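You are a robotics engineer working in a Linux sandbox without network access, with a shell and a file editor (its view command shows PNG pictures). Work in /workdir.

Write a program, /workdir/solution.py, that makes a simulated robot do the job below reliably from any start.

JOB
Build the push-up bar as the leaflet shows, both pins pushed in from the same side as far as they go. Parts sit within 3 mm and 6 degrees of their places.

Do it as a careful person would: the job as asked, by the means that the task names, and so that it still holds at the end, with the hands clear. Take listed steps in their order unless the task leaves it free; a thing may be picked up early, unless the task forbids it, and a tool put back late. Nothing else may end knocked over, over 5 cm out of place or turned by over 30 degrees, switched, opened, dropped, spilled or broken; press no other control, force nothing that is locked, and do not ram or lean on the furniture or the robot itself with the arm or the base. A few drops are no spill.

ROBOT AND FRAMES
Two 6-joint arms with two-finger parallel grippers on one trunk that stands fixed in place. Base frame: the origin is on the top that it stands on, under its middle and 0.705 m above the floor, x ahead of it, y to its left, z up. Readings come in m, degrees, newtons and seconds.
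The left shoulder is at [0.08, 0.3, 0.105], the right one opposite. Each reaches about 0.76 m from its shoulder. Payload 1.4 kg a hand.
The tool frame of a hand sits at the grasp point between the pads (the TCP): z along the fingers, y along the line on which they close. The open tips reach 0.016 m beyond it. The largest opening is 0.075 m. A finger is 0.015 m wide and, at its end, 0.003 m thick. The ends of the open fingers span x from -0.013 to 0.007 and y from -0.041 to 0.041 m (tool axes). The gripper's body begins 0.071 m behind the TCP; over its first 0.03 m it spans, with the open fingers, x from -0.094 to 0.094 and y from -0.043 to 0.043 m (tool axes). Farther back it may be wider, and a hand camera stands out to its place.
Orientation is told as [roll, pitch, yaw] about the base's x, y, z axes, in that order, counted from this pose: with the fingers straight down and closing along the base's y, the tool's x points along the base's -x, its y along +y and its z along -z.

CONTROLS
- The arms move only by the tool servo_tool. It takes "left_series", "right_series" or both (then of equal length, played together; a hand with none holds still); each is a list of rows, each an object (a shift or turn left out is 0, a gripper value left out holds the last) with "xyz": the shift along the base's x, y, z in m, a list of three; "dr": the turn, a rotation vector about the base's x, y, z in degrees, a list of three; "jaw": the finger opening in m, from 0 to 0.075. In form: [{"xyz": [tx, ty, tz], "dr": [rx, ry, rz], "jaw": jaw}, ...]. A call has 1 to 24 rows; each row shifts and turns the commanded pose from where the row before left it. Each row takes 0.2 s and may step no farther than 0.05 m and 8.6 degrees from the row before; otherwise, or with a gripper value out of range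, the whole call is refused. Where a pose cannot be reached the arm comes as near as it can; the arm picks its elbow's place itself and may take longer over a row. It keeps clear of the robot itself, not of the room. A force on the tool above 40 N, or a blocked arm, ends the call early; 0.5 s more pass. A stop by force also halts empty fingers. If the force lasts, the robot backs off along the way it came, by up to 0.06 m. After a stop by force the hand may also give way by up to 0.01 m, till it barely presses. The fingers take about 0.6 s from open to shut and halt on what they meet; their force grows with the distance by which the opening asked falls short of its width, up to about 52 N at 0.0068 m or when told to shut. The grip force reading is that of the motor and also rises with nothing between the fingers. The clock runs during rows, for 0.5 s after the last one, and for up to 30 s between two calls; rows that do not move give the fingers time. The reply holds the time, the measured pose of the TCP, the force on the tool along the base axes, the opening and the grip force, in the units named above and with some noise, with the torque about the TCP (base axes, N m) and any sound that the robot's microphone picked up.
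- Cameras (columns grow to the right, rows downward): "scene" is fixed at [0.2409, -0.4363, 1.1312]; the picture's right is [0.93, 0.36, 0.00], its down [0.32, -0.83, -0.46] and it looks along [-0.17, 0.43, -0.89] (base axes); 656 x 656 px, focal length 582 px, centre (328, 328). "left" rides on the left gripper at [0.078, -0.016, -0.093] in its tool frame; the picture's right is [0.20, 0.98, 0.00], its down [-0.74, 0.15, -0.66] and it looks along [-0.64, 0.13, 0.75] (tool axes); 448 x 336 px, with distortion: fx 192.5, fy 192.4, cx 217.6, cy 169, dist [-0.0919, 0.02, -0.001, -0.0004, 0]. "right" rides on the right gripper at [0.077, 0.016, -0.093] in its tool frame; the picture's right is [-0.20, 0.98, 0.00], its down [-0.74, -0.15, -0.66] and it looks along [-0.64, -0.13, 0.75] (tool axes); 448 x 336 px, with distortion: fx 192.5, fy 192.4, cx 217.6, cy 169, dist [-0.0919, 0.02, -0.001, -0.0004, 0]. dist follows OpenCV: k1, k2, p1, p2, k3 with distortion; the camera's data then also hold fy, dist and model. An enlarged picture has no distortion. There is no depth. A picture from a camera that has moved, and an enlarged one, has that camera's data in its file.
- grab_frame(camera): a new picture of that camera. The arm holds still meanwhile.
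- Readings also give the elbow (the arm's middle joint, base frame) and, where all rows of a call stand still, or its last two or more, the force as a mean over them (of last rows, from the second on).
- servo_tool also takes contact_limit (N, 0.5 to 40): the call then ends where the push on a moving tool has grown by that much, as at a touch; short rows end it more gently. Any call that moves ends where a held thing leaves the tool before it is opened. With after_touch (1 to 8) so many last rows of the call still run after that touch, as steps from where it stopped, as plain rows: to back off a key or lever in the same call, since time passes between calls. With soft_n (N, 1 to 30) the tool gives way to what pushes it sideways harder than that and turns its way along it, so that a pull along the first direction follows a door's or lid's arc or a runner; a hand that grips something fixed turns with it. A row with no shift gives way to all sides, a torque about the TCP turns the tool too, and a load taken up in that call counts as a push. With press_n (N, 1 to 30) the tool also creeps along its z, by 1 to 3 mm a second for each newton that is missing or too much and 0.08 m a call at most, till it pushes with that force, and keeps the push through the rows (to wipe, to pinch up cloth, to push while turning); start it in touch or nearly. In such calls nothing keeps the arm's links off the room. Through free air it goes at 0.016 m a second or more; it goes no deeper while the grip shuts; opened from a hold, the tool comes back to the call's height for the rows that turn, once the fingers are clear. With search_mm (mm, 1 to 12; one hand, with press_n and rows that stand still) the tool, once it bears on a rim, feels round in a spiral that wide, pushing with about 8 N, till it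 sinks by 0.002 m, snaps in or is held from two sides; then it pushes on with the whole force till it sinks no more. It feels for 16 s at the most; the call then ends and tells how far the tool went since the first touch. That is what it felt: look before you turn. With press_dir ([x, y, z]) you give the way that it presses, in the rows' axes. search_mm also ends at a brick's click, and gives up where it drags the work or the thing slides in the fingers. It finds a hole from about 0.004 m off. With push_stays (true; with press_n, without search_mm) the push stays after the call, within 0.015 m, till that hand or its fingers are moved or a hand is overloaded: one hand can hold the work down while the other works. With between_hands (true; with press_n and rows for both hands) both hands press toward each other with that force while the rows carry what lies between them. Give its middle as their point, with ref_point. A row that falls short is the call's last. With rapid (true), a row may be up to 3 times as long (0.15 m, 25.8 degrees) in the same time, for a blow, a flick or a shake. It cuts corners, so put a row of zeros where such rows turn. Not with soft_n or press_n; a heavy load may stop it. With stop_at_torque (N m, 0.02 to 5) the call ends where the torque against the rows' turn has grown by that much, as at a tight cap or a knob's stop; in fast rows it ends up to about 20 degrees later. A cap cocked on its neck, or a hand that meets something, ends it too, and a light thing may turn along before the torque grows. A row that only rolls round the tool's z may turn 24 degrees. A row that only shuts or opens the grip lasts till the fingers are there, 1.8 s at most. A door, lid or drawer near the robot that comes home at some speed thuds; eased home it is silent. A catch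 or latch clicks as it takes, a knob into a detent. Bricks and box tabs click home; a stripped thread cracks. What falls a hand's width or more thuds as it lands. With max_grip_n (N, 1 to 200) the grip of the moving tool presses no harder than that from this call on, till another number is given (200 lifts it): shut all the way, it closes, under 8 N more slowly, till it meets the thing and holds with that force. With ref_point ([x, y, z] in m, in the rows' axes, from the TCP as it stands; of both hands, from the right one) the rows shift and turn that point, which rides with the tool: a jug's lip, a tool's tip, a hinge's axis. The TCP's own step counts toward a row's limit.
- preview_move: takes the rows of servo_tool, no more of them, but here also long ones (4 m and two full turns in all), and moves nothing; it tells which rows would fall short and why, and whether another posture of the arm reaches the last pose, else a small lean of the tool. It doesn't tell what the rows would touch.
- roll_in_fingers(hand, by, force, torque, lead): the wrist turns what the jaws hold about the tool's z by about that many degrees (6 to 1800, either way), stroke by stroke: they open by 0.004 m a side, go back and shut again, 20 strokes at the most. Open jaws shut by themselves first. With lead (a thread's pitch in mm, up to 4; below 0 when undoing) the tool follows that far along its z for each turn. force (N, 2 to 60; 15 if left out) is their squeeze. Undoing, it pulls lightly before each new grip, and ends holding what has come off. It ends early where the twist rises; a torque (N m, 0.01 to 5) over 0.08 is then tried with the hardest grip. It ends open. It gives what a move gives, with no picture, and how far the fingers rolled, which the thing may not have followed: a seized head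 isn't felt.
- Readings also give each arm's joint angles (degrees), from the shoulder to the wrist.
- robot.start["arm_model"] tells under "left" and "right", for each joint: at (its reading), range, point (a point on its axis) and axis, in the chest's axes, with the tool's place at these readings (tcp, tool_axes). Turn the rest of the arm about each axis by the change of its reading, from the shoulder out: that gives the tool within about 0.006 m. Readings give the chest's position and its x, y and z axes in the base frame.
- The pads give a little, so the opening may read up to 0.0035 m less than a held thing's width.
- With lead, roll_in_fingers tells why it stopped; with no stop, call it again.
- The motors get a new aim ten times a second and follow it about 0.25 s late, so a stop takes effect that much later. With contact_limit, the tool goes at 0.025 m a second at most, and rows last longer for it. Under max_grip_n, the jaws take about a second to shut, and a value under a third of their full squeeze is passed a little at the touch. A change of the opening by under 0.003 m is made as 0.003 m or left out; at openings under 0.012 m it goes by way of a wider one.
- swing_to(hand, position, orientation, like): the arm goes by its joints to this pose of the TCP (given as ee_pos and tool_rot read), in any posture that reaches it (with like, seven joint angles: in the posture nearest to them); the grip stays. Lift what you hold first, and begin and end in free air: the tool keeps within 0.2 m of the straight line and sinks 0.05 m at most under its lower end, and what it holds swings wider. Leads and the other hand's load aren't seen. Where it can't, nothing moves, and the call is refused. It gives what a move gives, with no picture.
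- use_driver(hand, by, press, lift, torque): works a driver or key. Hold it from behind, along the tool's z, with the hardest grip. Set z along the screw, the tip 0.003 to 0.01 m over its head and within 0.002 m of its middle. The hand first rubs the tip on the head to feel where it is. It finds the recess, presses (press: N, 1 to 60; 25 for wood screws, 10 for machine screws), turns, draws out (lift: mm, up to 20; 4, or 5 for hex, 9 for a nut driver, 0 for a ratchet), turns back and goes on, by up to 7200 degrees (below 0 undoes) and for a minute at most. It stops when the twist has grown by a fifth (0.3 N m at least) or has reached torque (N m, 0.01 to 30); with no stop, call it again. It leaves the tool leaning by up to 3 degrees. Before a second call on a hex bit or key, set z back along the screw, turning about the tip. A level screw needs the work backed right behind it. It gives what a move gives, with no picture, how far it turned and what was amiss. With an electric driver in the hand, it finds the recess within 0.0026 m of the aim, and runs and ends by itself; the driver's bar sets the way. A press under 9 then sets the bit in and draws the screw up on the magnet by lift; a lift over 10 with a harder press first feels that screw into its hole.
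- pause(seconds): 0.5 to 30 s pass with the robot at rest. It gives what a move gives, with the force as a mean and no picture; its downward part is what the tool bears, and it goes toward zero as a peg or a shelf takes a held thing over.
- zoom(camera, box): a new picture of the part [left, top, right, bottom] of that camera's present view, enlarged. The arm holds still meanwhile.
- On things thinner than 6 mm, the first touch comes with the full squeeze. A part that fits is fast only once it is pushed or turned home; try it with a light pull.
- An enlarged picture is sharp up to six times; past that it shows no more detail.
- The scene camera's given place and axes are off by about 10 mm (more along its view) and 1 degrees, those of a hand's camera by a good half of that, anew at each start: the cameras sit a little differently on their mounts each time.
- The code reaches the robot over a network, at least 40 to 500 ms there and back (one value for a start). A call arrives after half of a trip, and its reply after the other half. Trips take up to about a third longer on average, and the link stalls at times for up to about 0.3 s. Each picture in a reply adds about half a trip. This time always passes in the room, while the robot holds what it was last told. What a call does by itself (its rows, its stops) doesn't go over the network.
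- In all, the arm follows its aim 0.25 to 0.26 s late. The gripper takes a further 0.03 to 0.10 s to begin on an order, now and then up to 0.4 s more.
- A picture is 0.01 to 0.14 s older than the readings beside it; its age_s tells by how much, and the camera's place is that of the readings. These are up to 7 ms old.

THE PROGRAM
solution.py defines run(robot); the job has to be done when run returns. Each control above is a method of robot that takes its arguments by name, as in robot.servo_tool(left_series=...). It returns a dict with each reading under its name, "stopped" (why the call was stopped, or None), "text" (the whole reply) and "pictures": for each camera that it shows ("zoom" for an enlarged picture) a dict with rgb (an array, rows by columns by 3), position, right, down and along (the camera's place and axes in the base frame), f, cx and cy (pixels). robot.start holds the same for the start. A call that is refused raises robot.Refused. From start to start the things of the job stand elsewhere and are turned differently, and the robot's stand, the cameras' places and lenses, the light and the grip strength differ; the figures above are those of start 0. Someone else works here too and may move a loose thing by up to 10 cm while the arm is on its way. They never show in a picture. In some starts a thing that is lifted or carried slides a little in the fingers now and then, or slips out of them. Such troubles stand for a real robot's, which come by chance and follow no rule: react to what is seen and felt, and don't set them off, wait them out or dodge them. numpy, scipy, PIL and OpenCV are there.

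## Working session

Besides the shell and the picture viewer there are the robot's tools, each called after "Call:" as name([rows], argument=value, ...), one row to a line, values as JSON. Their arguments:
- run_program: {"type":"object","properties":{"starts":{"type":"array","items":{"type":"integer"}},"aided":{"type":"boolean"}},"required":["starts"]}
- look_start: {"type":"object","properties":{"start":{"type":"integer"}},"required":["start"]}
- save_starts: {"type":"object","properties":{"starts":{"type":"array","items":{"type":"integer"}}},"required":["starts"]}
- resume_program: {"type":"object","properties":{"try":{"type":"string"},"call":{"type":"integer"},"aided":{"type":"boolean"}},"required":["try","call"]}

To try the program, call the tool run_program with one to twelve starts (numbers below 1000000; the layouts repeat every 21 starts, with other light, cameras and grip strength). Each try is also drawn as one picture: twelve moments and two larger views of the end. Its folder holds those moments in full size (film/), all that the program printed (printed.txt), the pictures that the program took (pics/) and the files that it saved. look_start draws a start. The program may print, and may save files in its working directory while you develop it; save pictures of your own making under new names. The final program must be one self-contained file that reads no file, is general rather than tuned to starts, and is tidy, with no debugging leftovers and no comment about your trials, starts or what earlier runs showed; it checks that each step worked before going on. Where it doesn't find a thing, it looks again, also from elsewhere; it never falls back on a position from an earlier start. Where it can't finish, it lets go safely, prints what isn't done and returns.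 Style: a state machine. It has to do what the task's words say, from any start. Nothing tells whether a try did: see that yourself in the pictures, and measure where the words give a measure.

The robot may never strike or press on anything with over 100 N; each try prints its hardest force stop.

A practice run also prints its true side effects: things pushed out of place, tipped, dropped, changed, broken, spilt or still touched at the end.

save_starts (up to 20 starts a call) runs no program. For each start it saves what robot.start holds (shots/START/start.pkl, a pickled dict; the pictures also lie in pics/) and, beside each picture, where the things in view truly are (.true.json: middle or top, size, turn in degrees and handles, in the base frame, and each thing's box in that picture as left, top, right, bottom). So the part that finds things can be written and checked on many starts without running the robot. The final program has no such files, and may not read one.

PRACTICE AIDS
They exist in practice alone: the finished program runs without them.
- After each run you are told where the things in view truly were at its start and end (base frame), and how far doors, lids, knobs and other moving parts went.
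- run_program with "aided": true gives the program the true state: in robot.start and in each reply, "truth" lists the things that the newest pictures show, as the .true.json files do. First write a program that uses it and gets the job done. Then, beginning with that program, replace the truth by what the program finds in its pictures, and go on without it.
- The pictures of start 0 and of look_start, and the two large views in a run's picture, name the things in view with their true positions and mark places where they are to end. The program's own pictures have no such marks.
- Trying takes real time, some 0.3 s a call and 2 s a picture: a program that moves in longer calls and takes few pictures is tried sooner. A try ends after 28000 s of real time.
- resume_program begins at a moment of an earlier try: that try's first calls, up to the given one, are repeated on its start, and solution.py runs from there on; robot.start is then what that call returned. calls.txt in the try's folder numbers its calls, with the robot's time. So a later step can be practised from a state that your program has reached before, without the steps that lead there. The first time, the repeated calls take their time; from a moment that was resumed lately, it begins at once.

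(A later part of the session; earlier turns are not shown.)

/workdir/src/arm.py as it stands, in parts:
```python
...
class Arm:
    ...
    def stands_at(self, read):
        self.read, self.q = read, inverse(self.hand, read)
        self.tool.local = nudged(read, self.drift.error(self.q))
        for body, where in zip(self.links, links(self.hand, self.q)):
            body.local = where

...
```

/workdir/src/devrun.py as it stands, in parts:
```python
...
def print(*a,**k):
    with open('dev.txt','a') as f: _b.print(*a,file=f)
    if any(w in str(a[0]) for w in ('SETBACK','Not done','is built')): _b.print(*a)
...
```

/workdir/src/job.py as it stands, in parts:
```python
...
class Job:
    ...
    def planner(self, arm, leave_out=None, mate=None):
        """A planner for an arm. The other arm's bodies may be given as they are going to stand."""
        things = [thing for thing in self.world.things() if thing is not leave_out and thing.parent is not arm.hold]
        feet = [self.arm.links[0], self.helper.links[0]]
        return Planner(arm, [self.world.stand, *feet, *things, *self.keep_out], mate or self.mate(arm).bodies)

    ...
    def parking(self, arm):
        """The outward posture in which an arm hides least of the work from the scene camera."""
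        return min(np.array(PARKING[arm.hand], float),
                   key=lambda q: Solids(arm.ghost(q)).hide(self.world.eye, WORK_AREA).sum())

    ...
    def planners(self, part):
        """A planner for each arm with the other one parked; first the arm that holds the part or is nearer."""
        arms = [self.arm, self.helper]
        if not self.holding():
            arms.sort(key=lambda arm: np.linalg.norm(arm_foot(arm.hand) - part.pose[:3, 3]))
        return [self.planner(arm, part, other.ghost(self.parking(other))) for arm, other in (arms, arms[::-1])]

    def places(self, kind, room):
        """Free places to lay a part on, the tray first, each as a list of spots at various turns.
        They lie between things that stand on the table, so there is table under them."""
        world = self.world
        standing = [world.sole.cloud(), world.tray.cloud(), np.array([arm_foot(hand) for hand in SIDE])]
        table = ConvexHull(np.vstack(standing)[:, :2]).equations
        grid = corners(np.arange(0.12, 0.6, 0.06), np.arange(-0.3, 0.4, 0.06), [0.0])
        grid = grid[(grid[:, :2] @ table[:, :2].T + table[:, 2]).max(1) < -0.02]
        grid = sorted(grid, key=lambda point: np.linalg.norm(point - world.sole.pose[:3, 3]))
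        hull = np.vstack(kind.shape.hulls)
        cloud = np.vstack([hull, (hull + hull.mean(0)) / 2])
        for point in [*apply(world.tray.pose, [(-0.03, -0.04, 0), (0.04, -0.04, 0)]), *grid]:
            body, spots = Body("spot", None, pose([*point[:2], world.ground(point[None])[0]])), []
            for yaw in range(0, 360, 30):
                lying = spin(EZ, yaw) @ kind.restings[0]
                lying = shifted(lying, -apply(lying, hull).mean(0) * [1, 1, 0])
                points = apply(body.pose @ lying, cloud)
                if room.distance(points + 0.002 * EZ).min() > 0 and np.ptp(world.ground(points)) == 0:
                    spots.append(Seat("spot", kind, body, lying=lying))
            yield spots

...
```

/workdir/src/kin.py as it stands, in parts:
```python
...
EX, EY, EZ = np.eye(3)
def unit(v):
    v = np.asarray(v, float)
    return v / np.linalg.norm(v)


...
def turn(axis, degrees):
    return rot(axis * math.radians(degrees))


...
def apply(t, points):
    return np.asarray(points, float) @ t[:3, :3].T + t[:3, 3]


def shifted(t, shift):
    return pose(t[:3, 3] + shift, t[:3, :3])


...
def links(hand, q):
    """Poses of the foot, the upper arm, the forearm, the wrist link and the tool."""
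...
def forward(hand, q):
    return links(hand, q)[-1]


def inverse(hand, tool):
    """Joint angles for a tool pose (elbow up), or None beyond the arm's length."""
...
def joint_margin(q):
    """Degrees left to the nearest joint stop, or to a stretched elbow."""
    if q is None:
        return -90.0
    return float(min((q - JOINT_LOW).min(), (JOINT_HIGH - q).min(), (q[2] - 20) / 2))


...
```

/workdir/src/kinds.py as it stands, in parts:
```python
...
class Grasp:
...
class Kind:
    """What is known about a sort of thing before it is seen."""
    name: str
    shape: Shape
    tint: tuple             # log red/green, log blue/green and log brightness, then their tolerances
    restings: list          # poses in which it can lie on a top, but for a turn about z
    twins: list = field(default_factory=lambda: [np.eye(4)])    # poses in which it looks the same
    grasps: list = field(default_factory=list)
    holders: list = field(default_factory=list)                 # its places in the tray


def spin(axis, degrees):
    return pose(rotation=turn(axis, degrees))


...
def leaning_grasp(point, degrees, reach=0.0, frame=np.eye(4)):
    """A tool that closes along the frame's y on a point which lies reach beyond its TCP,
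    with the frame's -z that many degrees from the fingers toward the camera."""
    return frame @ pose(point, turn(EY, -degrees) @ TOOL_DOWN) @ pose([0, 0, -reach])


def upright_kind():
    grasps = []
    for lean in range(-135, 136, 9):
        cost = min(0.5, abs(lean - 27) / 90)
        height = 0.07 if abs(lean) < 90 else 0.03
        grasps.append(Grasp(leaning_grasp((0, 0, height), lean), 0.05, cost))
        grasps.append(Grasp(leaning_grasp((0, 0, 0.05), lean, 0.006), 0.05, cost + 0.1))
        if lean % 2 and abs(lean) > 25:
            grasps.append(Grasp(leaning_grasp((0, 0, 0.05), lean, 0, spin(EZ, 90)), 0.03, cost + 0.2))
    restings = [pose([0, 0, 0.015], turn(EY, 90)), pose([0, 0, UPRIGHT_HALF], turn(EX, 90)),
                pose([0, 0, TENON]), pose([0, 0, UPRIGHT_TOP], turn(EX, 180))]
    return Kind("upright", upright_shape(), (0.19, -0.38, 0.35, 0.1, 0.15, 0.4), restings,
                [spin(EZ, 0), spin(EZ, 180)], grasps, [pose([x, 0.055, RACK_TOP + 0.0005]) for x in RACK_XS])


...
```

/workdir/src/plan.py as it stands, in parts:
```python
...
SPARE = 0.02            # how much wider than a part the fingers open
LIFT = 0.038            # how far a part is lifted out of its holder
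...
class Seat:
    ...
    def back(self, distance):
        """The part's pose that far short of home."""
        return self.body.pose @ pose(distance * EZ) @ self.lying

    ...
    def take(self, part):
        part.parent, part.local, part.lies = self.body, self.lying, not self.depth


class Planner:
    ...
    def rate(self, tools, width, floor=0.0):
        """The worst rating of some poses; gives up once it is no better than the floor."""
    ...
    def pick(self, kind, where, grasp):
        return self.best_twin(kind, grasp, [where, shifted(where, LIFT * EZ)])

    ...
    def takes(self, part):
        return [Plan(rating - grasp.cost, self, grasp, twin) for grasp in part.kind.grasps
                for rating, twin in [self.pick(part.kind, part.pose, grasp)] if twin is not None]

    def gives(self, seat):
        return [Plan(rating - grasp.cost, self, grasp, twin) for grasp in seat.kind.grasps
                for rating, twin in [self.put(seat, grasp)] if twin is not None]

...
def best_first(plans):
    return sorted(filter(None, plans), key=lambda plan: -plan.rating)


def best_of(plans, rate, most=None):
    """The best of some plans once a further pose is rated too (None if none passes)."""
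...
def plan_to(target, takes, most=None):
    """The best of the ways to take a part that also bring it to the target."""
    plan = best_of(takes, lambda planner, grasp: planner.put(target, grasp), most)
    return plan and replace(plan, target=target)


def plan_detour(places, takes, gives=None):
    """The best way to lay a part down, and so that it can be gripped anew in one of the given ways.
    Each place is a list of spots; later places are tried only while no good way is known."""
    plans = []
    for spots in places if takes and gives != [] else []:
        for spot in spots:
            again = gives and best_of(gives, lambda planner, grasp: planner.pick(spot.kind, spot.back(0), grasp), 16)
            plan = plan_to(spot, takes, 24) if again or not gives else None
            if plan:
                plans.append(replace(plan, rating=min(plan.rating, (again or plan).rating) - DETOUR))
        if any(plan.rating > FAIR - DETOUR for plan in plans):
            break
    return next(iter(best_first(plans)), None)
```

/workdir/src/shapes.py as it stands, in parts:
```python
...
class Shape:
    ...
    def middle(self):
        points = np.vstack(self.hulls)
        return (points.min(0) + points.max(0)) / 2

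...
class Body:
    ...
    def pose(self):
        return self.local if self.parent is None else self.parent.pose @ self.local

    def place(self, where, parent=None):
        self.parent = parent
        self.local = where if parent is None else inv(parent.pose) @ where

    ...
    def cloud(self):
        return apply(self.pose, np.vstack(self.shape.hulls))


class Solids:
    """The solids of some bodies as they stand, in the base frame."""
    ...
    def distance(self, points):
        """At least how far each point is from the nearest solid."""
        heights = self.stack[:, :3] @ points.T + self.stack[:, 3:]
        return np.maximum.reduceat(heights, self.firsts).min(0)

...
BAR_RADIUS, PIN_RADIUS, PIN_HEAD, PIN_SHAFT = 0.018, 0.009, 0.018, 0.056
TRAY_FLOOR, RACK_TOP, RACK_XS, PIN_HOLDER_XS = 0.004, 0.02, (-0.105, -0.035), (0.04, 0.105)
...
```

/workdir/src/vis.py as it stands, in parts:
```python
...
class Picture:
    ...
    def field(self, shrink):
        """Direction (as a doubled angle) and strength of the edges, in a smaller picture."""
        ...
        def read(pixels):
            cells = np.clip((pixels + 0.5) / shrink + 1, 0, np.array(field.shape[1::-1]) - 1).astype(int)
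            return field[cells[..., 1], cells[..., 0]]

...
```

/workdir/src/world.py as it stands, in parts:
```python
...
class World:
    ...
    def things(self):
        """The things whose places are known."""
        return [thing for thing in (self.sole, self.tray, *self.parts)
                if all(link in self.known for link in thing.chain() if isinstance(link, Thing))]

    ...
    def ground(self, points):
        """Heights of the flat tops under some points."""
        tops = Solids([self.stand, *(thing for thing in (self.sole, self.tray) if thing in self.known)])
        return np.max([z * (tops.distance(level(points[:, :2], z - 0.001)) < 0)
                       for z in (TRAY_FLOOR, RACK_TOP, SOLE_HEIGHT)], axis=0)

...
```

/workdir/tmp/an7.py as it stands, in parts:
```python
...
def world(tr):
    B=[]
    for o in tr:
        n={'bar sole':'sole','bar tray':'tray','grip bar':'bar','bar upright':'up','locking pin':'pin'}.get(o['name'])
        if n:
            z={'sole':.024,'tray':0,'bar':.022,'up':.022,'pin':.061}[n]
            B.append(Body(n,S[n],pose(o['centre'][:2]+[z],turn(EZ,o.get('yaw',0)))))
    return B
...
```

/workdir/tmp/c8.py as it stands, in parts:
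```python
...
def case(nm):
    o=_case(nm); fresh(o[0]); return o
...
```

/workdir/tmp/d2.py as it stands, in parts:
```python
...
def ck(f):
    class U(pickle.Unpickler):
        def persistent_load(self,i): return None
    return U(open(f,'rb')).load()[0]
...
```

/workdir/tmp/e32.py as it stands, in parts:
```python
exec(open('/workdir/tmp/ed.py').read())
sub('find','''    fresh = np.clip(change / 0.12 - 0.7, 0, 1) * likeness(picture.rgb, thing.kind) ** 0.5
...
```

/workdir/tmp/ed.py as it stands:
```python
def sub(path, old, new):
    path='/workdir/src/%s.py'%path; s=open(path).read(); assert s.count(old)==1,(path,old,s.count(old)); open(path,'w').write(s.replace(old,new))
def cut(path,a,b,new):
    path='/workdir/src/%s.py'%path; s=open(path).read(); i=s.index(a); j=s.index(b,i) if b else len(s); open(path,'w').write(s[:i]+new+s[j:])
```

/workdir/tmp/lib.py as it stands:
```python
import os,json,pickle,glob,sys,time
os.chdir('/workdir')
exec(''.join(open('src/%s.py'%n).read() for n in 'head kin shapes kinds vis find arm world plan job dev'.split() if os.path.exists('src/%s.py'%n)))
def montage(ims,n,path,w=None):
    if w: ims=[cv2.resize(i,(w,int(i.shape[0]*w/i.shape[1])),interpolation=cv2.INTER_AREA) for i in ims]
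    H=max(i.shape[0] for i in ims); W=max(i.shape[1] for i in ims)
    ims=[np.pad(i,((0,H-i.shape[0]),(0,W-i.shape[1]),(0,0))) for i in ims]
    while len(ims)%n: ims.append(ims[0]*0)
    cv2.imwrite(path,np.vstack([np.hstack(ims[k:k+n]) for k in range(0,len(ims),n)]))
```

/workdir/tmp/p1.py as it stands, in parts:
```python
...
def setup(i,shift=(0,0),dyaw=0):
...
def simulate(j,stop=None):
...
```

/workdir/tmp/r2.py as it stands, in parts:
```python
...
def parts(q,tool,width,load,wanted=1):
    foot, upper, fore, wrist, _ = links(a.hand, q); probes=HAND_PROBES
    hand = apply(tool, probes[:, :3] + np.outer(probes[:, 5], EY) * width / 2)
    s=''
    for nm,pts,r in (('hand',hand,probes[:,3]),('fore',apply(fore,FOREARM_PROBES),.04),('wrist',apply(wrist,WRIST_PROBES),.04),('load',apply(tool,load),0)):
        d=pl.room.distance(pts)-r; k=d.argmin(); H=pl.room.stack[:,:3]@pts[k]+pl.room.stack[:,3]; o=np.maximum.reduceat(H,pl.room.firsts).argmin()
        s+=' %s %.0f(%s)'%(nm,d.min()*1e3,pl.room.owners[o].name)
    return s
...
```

```bash
cd /workdir && cat > tmp/d4.py <<'EOF'
exec(open('/workdir/tmp/d2.py').read().split("ims=[]")[0])
j=ck('runs/022_start9/ck_073_SURVEY.pkl'); w=j.world; t=j.part
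for a in w.arms.values(): a.stands_at(forward(a.hand,j.parking(a))); a.failures=[]
z=unit([.7,-.65,.29]); y=unit(np.cross(EZ,z)); R=np.array([np.cross(y,z),y,z]).T
t.place(pose(np.array([.3975,.1595,.0471])-R@t.shape.middle(),R)); w.known.add(t); t.lies=False
def lean(g): return round(math.degrees(math.atan2(-g.pose[2,0],-g.pose[2,2])))
for pl in j.planners(t):
    tk=pl.takes(t); gv=pl.gives(j.seats[1])
    print(pl.arm.hand,'takes',[(lean(p.grasp),p.grasp.width,round(p.grasp.pose[2,3],3),round(p.rating,2)) for p in tk]); print('gives',[(lean(p.grasp),p.grasp.width,round(p.rating,2)) for p in gv])
    if pl.arm.hand=='left':
      for g in t.kind.grasps:
        if g.width==.05 and 50<abs(lean(g))<120:
          for tw in t.kind.twins:
            T=t.pose@tw@g.pose
            if T[2,2]<-.5:
                q=inverse('left',T); print(lean(g),round(g.pose[2,3],3),T[:3,2],None if q is None else q.round(),round(joint_margin(q)),round(pl.rate([T],g.width+SPARE,-9),2),round(pl.rate([shifted(T,LIFT*EZ)],g.width+SPARE,-9),2))
    for spots in itertools.islice(j.places(t.kind,pl.room),6): print(len(spots),spots and spots[0].body.pose[:3,3])
EOF
python tmp/d4.py | cut -c1-400
```

```text
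left takes [(72, 0.05, np.float64(0.052), np.float64(-0.09)), (81, 0.05, np.float64(0.051), np.float64(0.4)), (90, 0.05, np.float64(0.03), np.float64(0.5)), (90, 0.05, np.float64(0.05), np.float64(0.4)), (99, 0.05, np.float64(0.03), np.float64(0.5)), (99, 0.05, np.float64(0.049), np.float64(0.4)), (108, 0.05, np.float64(0.03), np.float64(0.5)), (108, 0.05, np.float64(0.048), np.float64(0.4)), (117
gives [(-54, 0.05, np.float64(-0.29)), (-45, 0.05, np.float64(0.03)), (-45, 0.05, np.float64(-0.0)), (-36, 0.05, np.float64(0.21)), (-36, 0.05, np.float64(0.15)), (-27, 0.05, np.float64(0.29)), (-27, 0.05, np.float64(0.2)), (-18, 0.05, np.float64(0.26)), (-18, 0.05, np.float64(0.16)), (-9, 0.05, np.float64(0.23)), (-9, 0.05, np.float64(0.13)), (0, 0.05, np.float64(0.09)), (0, 0.05, np.float64(-0.0
-117 0.03 [ 0.51 -0.47 -0.72] [  8.  -5. 153.  -7.  67. 154.] -36 -1.0 -1.0
-117 0.047 [ 0.51 -0.47 -0.72] [ 10.  -4. 150.  -5.  68. 155.] -37 -1.0 -1.0
-108 0.03 [ 0.42 -0.39 -0.82] [ 11.  -5. 145.   9.  72. 153.] -35 -1.0 -1.0
-108 0.048 [ 0.42 -0.39 -0.82] [ 12.  -4. 141.  12.  73. 154.] -36 -1.0 -1.0
-99 0.03 [ 0.32 -0.3  -0.9 ] [ 13.  -3. 137.  23.  77. 153.] -35 -1.0 -1.0
-99 0.049 [ 0.32 -0.3  -0.9 ] [ 15.  -1. 132.  26.  78. 154.] -36 -1.0 -1.0
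-90 0.03 [ 0.21 -0.2  -0.96] [ 15.   1. 128.  36.  82. 153.] -35 -1.0 -1.0
-90 0.05 [ 0.21 -0.2  -0.96] [ 17.   3. 123.  39.  83. 155.] -37 -1.0 -1.0
-81 0.07 [ 0.1  -0.09 -0.99] [ 20.  13. 108.  52.  87. 158.] -40 -1.0 -1.0
-81 0.051 [ 0.1  -0.09 -0.99] [ 19.   9. 113.  51.  87. 156.] -38 -1.0 -1.0
-72 0.07 [-0.01  0.01 -1.  ] [ 22.  20.  97.  64.  90. 159.] -41 -1.0 -1.0
-72 0.052 [-0.01  0.01 -1.  ] [ 21.  16. 102.  63.  90. 158.] -40 -1.0 -1.0
-63 0.07 [-0.13  0.12 -0.98] [ 23.  27.  86.  77.  93. 161.] -43 -1.0 -1.0
-63 0.053 [-0.13  0.12 -0.98] [ 22.  23.  91.  75.  94. 160.] -42 -1.0 -1.0
-54 0.07 [-0.24  0.22 -0.94] [ 25.  36.  73.  89.  96. 163.] -45 -1.0 -1.0
-54 0.054 [-0.24  0.22 -0.94] [ 24.  32.  79.  87.  96. 162.] -44 -1.0 -1.0
54 0.07 [-0.24  0.22 -0.94] [ 28.  65.  27. 107.  95. -14.] -19 -1.0 -1.0
54 0.054 [-0.24  0.22 -0.94] [ 27.  56.  45.  98.  95. -15.] -10 -1.0 -1.0
63 0.07 [-0.13  0.12 -0.98] [ 27.  49.  53.  88.  93. -16.] 0 -0.4 -1.0
63 0.053 [-0.13  0.12 -0.98] [ 26.  44.  62.  83.  93. -16.] 5 0.52 -1.0
72 0.07 [-0.01  0.01 -1.  ] [ 26.  39.  69.  74.  90. -17.] 14 -0.55 0.65
72 0.052 [-0.01  0.01 -1.  ] [ 25.  34.  76.  71.  90. -18.] 17 0.89 1.0
81 0.07 [ 0.1  -0.09 -0.99] [ 25.  30.  82.  61.  88. -18.] 27 -1.04 1.0
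81 0.051 [ 0.1  -0.09 -0.99] [ 24.  26.  88.  59.  87. -19.] 29 1.0 1.0
90 0.03 [ 0.21 -0.2  -0.96] [ 22.  15. 106.  44.  84. -20.] 43 1.0 1.0
90 0.05 [ 0.21 -0.2  -0.96] [ 23.  18. 100.  47.  84. -19.] 40 1.0 1.0
99 0.03 [ 0.32 -0.3  -0.9 ] [ 20.   8. 116.  32.  80. -21.] 48 1.0 1.0
99 0.049 [ 0.32 -0.3  -0.9 ] [ 21.  10. 110.  35.  81. -20.] 45 1.0 1.0
108 0.03 [ 0.42 -0.39 -0.82] [ 18.   2. 125.  20.  76. -21.] 50 1.0 1.0
108 0.048 [ 0.42 -0.39 -0.82] [ 19.   4. 120.  23.  77. -20.] 50 1.0 1.0
117 0.03 [ 0.51 -0.47 -0.72] [ 16.  -3. 134.   8.  72. -20.] 41 1.0 1.0
117 0.047 [ 0.51 -0.47 -0.72] [ 17.  -1. 130.  10.  72. -19.] 45 0.95 1.0
0 []
0 []
0 []
0 []
0 []
0 []
right takes []
gives [(-45, 0.03, np.float64(-0.5)), (-27, 0.03, np.float64(-0.33)), (9, 0.05, np.float64(0.5)), (9, 0.05, np.float64(0.46)), (18, 0.05, np.float64(0.9)), (18, 0.05, np.float64(0.8)), (27, 0.05, np.float64(1.0)), (27, 0.05, np.float64(0.9)), (36, 0.05, np.float64(0.9)), (36, 0.05, np.float64(0.8)), (45, 0.05, np.float64(0.57))]
0 []
0 []
0 []
0 []
0 []
0 []
```

```bash
cd /workdir && cat > tmp/d5.py <<'EOF'
exec(open('/workdir/tmp/d4.py').read().split("for pl in j.planners")[0])
pls=j.planners(t); tk=pls[0].takes(t); gv=pls[0].gives(j.seats[1])+pls[1].gives(j.seats[1])
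print([(p.planner.arm.hand[0],lean(p.grasp),p.grasp.width,float(round(p.grasp.pose[2,3],3)),float(round(p.rating,2))) for p in best_first(gv)])
for spots in j.places(t.kind,pls[0].room):
    if spots:
        ag=[best_of(gv, lambda planner, grasp: planner.pick(s.kind, s.back(0), grasp)) for s in spots]; to=[plan_to(s,tk) for s in spots]
        print((spots[0].body.pose[:3,3]*1000).round(),[(a and (lean(a.grasp),float(round(a.rating,2))),b and float(round(b.rating,2))) for a,b in zip(ag,to)])
EOF
python tmp/d5.py | cut -c1-1100
```

```text
[('r', 27, 0.05, 0.07, 1.0), ('r', 18, 0.05, 0.07, 0.9), ('r', 27, 0.05, 0.055, 0.9), ('r', 36, 0.05, 0.07, 0.9), ('l', 27, 0.03, 0.05, 0.8), ('r', 18, 0.05, 0.056, 0.8), ('r', 36, 0.05, 0.055, 0.8), ('l', 27, 0.05, 0.07, 0.61), ('l', 45, 0.03, 0.05, 0.6), ('r', 45, 0.05, 0.07, 0.57), ('l', 27, 0.05, 0.055, 0.53), ('l', 18, 0.05, 0.07, 0.52), ('r', 9, 0.05, 0.07, 0.5), ('r', 9, 0.05, 0.056, 0.46), ('l', 18, 0.05, 0.056, 0.44), ('l', 36, 0.05, 0.07, 0.35), ('l', 9, 0.05, 0.07, 0.31), ('l', -27, 0.05, 0.07, 0.29), ('l', 36, 0.05, 0.055, 0.28), ('l', -18, 0.05, 0.07, 0.26), ('l', -9, 0.05, 0.07, 0.23), ('l', 9, 0.05, 0.056, 0.22), ('l', -36, 0.05, 0.07, 0.21), ('l', -27, 0.05, 0.055, 0.2), ('l', -18, 0.05, 0.056, 0.16), ('l', -36, 0.05, 0.055, 0.15), ('l', -9, 0.05, 0.056, 0.13), ('l', 0, 0.05, 0.07, 0.09), ('l', -45, 0.05, 0.07, 0.03), ('l', -45, 0.05, 0.054, -0.0), ('l', 0, 0.05, 0.056, -0.01), ('l', 45, 0.05, 0.054, -0.13), ('l', 54, 0.05, 0.054, -0.24), ('l', -54, 0.05, 0.07, -0.29), ('r', -27, 0.03, 0.05, -0.33), ('r', -45, 0.03, 0.05, -0.5)]
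[120.  60.   0.] [(None, 0.4), ((-45, -0.04), 0.4), ((-45, -0.0), None), (None, 0.4), (None, 0.4), (None, 0.4), (None, 0.4), (None, 0.4)]
[180. 120.   0.] [(None, 0.4), (None, 0.4), (None, 0.4), ((-45, -0.0), 0.4), (None, 0.4), (None, 0.4), (None, 0.4), (None, 0.4), (None, 0.4)]
[300.  60.   0.] [(None, None)]
[120. 120.   0.] [(None, 0.4), ((54, -0.24), 0.4), (None, None), (None, None), (None, None), (None, None), (None, 0.4), (None, 0.4), (None, 0.4), (None, 0.4), (None, 0.4), (None, 0.4)]
[240. 120.   0.] [(None, None), (None, None)]
[180. 180.   0.] [(None, 0.4), (None, 0.4), (None, 0.31), (None, None), (None, None), (None, None), ((54, -0.24), 0.4), (None, 0.4), (None, -0.09), (None, -0.09)]
[120. 180.   0.] [((54, -0.24), -0.09), (None, None), (None, None), (None, None), (None, None), (None, None), (None, None), (None, None), (None, -0.09), ((54, -0.24), None), ((54, -0.24), None), (None, None)]
[180. 240.   0.] [(None, None), (None, -0.09), (None, None), (None, None), (None, None), (None, None), (None, None), ((54, -0.24), None), ((54, -0.24), -0.09), (None, None), (None, None)]
[120. 240.   0.] [(None, None), (None, None), (None, None), (None, None), (None, None), (None, None)]
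[240. 240.   0.] [(None, None), (None, None), (None, None)]
[240. 300.   0.] [(None, 0.33), (None, 0.07), (None, 0.4), (None, 0.4), ((54, -0.24), -0.12), (None, None), (None, None), (None, None), (None, -0.31), (None, 0.4), (None, 0.4), (None, 0.4)]
[300. 300.   0.] [(None, 0.34), (None, None), (None, None), (None, None), (None, None)]
[480. 240.   4.] [(None, None)]
```

```bash
cd /workdir && cat > tmp/e33.py <<'EOF'
exec(open('/workdir/tmp/ed.py').read())
sub('kinds','''        if lean % 2 and abs(lean) > 25:
''','''        if 40 < abs(lean) < 80:
            grasps.append(Grasp(leaning_grasp((math.copysign(0.004, -lean), 0, 0.06), lean, 0.006), 0.05, cost + 0.12))
        if lean % 2 and abs(lean) > 25:
''')
sub('kinds','''                [spin(EZ, 0), spin(EZ, 180)], grasps, [pose([x, 0.055, RACK_TOP + 0.0005]) for x in RACK_XS])''',
'''                [spin(EZ, 0), spin(EZ, 180)], grasps, [pose([x, 0.055, RACK_TOP + 0.0005]) for x in RACK_XS],
                (0, 2))''')
sub('kinds','''    holders: list = field(default_factory=list)                 # its places in the tray
''','''    holders: list = field(default_factory=list)                 # its places in the tray
    layings: tuple = (0,)                                       # the restings in which it may be put down
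''')
sub('job','''            for yaw in range(0, 360, 30):
                lying = spin(EZ, yaw) @ kind.restings[0]
''','''            for laying, yaw in itertools.product(kind.layings, range(0, 360, 30)):
                lying = spin(EZ, yaw) @ kind.restings[laying]
''')
sub('plan','''            again = gives and best_of(gives, lambda planner, grasp: planner.pick(spot.kind, spot.back(0), grasp), 16)
            plan = plan_to(spot, takes, 24) if again or not gives else None
''','''            kind, most = spot.kind, 300 // len(spot.kind.twins) + 8
            again = gives and best_of(gives, lambda planner, grasp: planner.pick(kind, spot.back(0), grasp), most)
            plan = plan_to(spot, takes, most + 8) if again or not gives else None
''')
EOF
python tmp/e33.py; cat > tmp/p6.py <<'EOF'
exec(open('/workdir/tmp/p1.py').read().split("if __name__")[0])
seed=int(sys.argv[1]); rng=np.random.default_rng(seed); stages=eval(sys.argv[3]); T=time.time()
for k in range(int(sys.argv[2])):
    i=int(rng.integers(20)); s=int(rng.choice(stages)); j=setup(i); w=j.world
    for seat,p in zip(j.seats[:s],w.parts): seat.take(p); seat.part=p
    p=w.parts[s]; a,b=p.pose[:3,3],j.seats[s].back(0)[:3,3]
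    for other in w.parts[s+1:]:
        if other.kind is p.kind: w.known.discard(other); w.parts.remove(other)
    w.known.discard(p); room=Solids([w.stand,*w.things(),j.arm.links[0],j.helper.links[0]])
    while True:
        c=a+rng.uniform(0,1)*(b-a)+rng.normal(0,.04,3); c[2]=w.ground(c[None])[0]
        ri=0 if p.name=='pin' else int(rng.random()<.3); rest=p.kind.restings[ri] if p.name!='grip bar' else pose([0,0,BAR_RADIUS],turn(EX,rng.uniform(0,180)))
        ly=spin(EZ,rng.uniform(0,360))@rest; ly=shifted(ly,c-apply(ly,p.shape.middle())*[1,1,0]); pts=apply(ly,p.shape.edges[:,:3])
        if room.distance(pts+.001*EZ).min()>-.0005 and np.ptp(w.ground(pts))==0: break
    p.place(ly); p.lies=True; w.known.add(p); t0=time.time()
    j.watch=lambda:True; j.lookers=[j.arm]
    o=simulate(j,lambda j:j.seats[s].part is not None)
    print('%2d'%i,s,ri,(c*1000).round(),'room %.0f'%(1000*Solids([w.stand,*[t for t in w.things() if t is not p]]).distance(pts*[1,1,0]+(c[2]+.008)*EZ).min()),o,'%.0fs'%(time.time()-t0),flush=True)
EOF
(timeout 240 python tmp/p6.py 1 40 "[0,1]" > tmp/a.txt 2>&1 & timeout 240 python tmp/p6.py 2 40 "[2,3,4]" > tmp/b.txt 2>&1; wait; cat tmp/a.txt tmp/b.txt | cut -c1-170)
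```

```text
 9 1 0 [196. -36.  24.] room 8  |upr* 54 1.0 1.0 |R:upr 27 1.0 1.0 5s
 0 0 0 [228. 118.   0.] room 9  |upr* -90 1.0 1.0 |upr 54 1.0 1.0 3s
14 0 0 [252. 200.   0.] room 6  |upr* 72 1.0 1.0 |upr 27 1.0 1.0 1s
15 0 1 [267. 129.   0.] room -1  |R:upr* -45 0.3 1.0 |R:upr 27 1.0 0.9 7s
 0 0 0 [209. 162.   0.] room 0  |upr* 81 1.0 1.0 |upr 54 1.0 1.0 3s
 4 1 1 [252. 166.   0.] room 17  |upr* 63 0.8 1.0 |upr 27 1.0 1.0 1s
 3 0 0 [124.  21.   0.] room 9  |upr 54 1.0 1.0 4s
 5 0 1 [158.  93.   0.] room 5  FAIL no way to bring the upright to its place 17s
 7 0 0 [197. 146.   0.] room 6  |upr 63 0.8 1.0 0s
13 0 1 [297. -60.   0.] room 8  |R:upr* -63 1.0 1.0 |upr 36 0.8 1.0 1s
16 0 1 [ 73. -63.   0.] room 8  FAIL no way to bring the upright to its place 0s
16 0 0 [132.  36.   0.] room 2  |upr 54 1.0 1.0 5s
 4 0 0 [320. 155.   0.] room 2  |upr* 81 1.0 1.0 |upr -54 1.0 1.0 2s
 2 1 0 [351. 395.   0.] room 27  FAIL no way to bring the upright to its place 0s
 2 1 1 [256. 226.   0.] room 2  FAIL no way to bring the upright to its place 0s
 1 1 0 [247. 108.  24.] room 8  |upr* 54 1.0 1.0 |upr 27 1.0 1.0 1s
 8 1 1 [331. 185.   0.] room -2  FAIL no way to bring the upright to its place 0s
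 1 0 0 [310.  40.   0.] room 8  FAIL no way to bring the upright to its place 0s
 1 1 1 [395. 260.  20.] room 8  FAIL no way to bring the upright to its place 9s
16 0 0 [120.  38.   0.] room 1  |upr -54 0.7 1.0 5s
13 1 1 [255.  87.   0.] room 0  |R:upr* -45 1.0 1.0 |R:upr 27 1.0 1.0 8s
 8 1 1 [464. 259.   4.] room 2  FAIL no way to bring the upright to its place 0s
14 0 0 [213. 151.   0.] room 7  |upr* 72 1.0 1.0 |upr 27 1.0 1.0 1s
 6 0 1 [184.  23.  24.] room 8  |R:upr -63 1.0 0.9 9s
17 0 1 [180.  19.   0.] room 1  FAIL no way to bring the upright to its place 0s
13 1 1 [218. 178.   0.] room 12  FAIL no way to bring the upright to its place 12s
12 0 1 [221. 164.   0.] room 8  |R:upr* -63 1.0 1.0 |upr 27 0.7 1.0 7s
15 1 1 [395. 256.   4.] room 3  FAIL no way to bring the upright to its place 0s
15 0 0 [175. -42.  24.] room 8  |upr 54 1.0 1.0 3s
 0 1 0 [377. 186.   4.] room 6  FAIL no way to bring the upright to its place 0s
 0 0 0 [191. 109.   0.] room 25  |upr* -90 1.0 1.0 |upr 54 1.0 1.0 3s
16 1 0 [221. 140.   0.] room 9  FAIL no way to bring the upright to its place 9s
18 1 0 [185. 122.   0.] room 31  |upr* 72 1.0 1.0 |upr 27 1.0 1.0 1s
 0 1 1 [287.  72.   0.] room 5  |R:upr* -45 0.7 1.0 |R:upr 27 1.0 1.0 14s
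19 0 1 [77. 76.  0.] room 1  FAIL no way to bring the upright to its place 19s
18 1 1 [378.   6.   0.] room 9  FAIL no way to bring the upright to its place 5s
 5 1 0 [255.  89.   0.] room 0  FAIL no way to bring the upright to its place 0s
14 0 1 [278. 191.   0.] room 16  |upr* 63 1.0 1.0 |upr 27 1.0 1.0 1s
 3 0 1 [226. -32.  24.] room 8  |upr* -45 1.0 1.0 |upr 36 1.0 1.0 4s
 8 0 1 [262. 227.   0.] room 24  |upr* -63 1.0 1.0 |upr 27 1.0 1.0 1s
16 2 0 [ 365. -116.    0.] room 52  |gri 36 1.0 0.7 8s
 9 4 0 [435. 234.   4.] room 8  FAIL no way to bring the pin to its place 1s
17 2 0 [228.  62.   0.] room 7  |gri 12 0.8 0.6 1s
10 2 0 [397. 103.   0.] room 12  |gri 0 1.0 0.9 1s
 0 3 0 [368. 176.   4.] room 8  |pin 90 1.0 0.8 1s
17 4 0 [408. 149.   4.] room 8  |R:pin -52 0.7 1.0 6s
 8 4 0 [402.   9.   0.] room 8  |R:pin 52 1.0 1.0 0s
 1 2 0 [393. 114.   0.] room -2  |gri 24 0.5 0.9 1s
 5 3 0 [293.  40.   0.] room 9  |R:pin* 52 0.5 1.0 |pin 90 0.4 0.4 16s
18 4 0 [531. 229.   4.] room 1  |pin* -75 1.0 1.0 |pin 104 1.0 0.7 1s
 0 3 0 [357. 175.   4.] room 7  |pin 90 1.0 0.8 1s
12 3 0 [293.   1.   0.] room 2  FAIL no way to bring the pin to its place 1s
 8 3 0 [231.  24.  24.] room 8  FAIL no way to bring the pin to its place 1s
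 8 3 0 [280.  59.  24.] room 8  |R:pin 45 1.0 0.6 8s
 9 2 0 [110.  -5.   0.] room 2  FAIL no way to bring the grip bar to its place 2s
17 2 1 [285.  39.   0.] room 5  |gri 0 1.0 0.9 1s
 3 3 0 [184. -69.  24.] room 8  FAIL no way to bring the pin to its place 1s
19 4 0 [518. 258.   4.] room 8  |pin 97 0.7 0.9 0s
10 3 0 [225. -65.   0.] room 7  FAIL no way to bring the pin to its place 1s
11 3 0 [224.  25.  24.] room 8  FAIL no way to bring the pin to its place 1s
19 3 0 [409. 195.   4.] room 5  |pin 97 1.0 0.9 1s
18 3 0 [270. 106.   0.] room 14  |pin* -75 0.5 1.0 |pin 97 1.0 0.7 2s
11 2 0 [337.  66.   0.] room -2  FAIL no way to bring the grip bar to its place 2s
11 2 0 [448. 210.   4.] room -3  |gri -12 1.0 0.9 1s
10 4 0 [348. 161.   0.] room -0  |pin* -90 1.0 1.0 |pin 97 1.0 0.7 1s
13 2 1 [322.  10.   0.] room 3  |gri 24 1.0 1.0 1s
 8 4 0 [477. 269.   4.] room 4  FAIL no way to bring the pin to its place 1s
 7 2 0 [334. -40.   0.] room 7  |R:gri 12 1.0 0.9 1s
16 2 0 [258. -99.   0.] room 0  |R:gri 12 1.0 1.0 1s
19 2 0 [362. 105.   0.] room -0  FAIL no way to bring the grip bar to its place 2s
 3 3 0 [201. -79.  24.] room 8  FAIL no way to bring the pin to its place 1s
 2 3 0 [469. 301.   4.] room 8  FAIL no way to bring the pin to its place 1s
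 8 2 0 [514. 234.   4.] room 4  |gri 12 1.0 1.0 1s
10 2 0 [319.  27.   0.] room 6  |gri 0 0.7 0.8 1s
 4 4 0 [478. 243.   4.] room 8  FAIL no way to bring the pin to its place 1s
 1 3 0 [202.  -3.  24.] room 8  FAIL no way to bring the pin to its place 1s
15 2 0 [399.  40.   0.] room -2  |gri 0 0.4 0.8 1s
 4 2 0 [393. 119.   0.] room 3  |gri 0 0.8 0.9 1s
 2 4 0 [340. 167.   0.] room 4  |pin 97 0.7 0.9 0s
 5 4 0 [299.  30.   0.] room 11  FAIL no way to bring the pin to its place 1s
```

```bash
cd /workdir && python - <<'EOF'
s=open('tmp/p6.py').read()
gen=s[:s.index("    j.watch=lambda")].replace("seed=int(sys.argv[1]); rng=np.random.default_rng(seed); stages=eval(sys.argv[3]); T=time.time()\nfor k in range(int(sys.argv[2])):","def case(seed,stages):\n    rng=np.random.default_rng(seed)")
gen+="    j.watch=lambda:True; j.lookers=[j.arm]\n    return j,p,s,'%d L%d s%d r%d %s'%(seed,i,s,ri,(c*1000).round())\n"
open('tmp/p6lib.py','w').write(gen)
open('tmp/p6.py','w').write('''exec(open('/workdir/tmp/p6lib.py').read())
stages=eval(sys.argv[2]); bad=[]
for seed in eval(sys.argv[1]):
    j,p,s,txt=case(seed,stages); t0=time.time(); nt=[len(pl.takes(p)) for pl in j.planners(p)]
    if len(sys.argv)>3:
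        if not sum(nt): bad.append(seed)
        continue
    o=simulate(j,lambda j:j.seats[s].part is not None)
    if 'FAIL' in o: bad.append(seed)
    print(txt,nt,o[:150],'%.0fs'%(time.time()-t0),flush=True)
print('bad',len(bad),bad)
''')
open('tmp/p7.py','w').write('''exec(open('/workdir/tmp/p6lib.py').read())
ims=[]
for seed in eval(sys.argv[1]):
    j,p,s,txt=case(seed,eval(sys.argv[2])); im=np.full((300,300,3),255,np.uint8); c=p.cloud().mean(0)
    for b in sorted([j.world.stand,j.arm.links[0],j.helper.links[0],*j.world.things(),*j.keep_out],key=lambda b:b.cloud()[:,2].max()):
        for h in b.shape.hulls:
            q=(apply(b.pose,h)-c)[:,:2]*700; q=np.c_[150+q[:,1],150+q[:,0]].astype(np.int32)
            cv2.polylines(im,[cv2.convexHull(q)],True,(0,0,255) if b is p else (0,160,0) if b in j.keep_out else (0,0,0),2 if b is p else 1)
    cv2.putText(im,txt,(2,12),0,.42,(255,0,0)); im[:,0]=im[0]=128; ims.append(im)
montage(ims,5,'tmp/g.jpg')
''')
EOF
(python tmp/p6.py "range(60)" "[0,1]" t & python tmp/p6.py "range(60)" "[3,4]" t; python tmp/p6.py "range(60)" "[2]" t;  wait)
```

```text
bad 11 [10, 13, 21, 23, 24, 31, 46, 49, 50, 51, 59]
bad 28 [1, 2, 3, 8, 10, 11, 12, 14, 16, 17, 18, 25, 29, 30, 35, 36, 39, 41, 42, 43, 44, 47, 48, 50, 53, 55, 56, 59]
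bad 7 [9, 14, 17, 18, 19, 33, 55]
```

```bash
cd /workdir && python tmp/p7.py "[1, 2, 3, 8, 10, 11, 12, 14, 16, 17, 18, 25, 29, 30, 35]" "[3,4]"; mv tmp/g.jpg tmp/g1.jpg; python tmp/p7.py "[10, 13, 21, 23, 24, 31, 46, 49, 50, 51]" "[0,1]"; mv tmp/g.jpg tmp/g2.jpg;  python tmp/p7.py "[9, 14, 17, 18, 19]" "[2]"; python -c "
import cv2,numpy as np
cv2.imwrite('tmp/g.jpg',np.vstack([cv2.imread('tmp/g%s.jpg'%k) for k in ('1','2','')]))"
```

```text
(no output)
```

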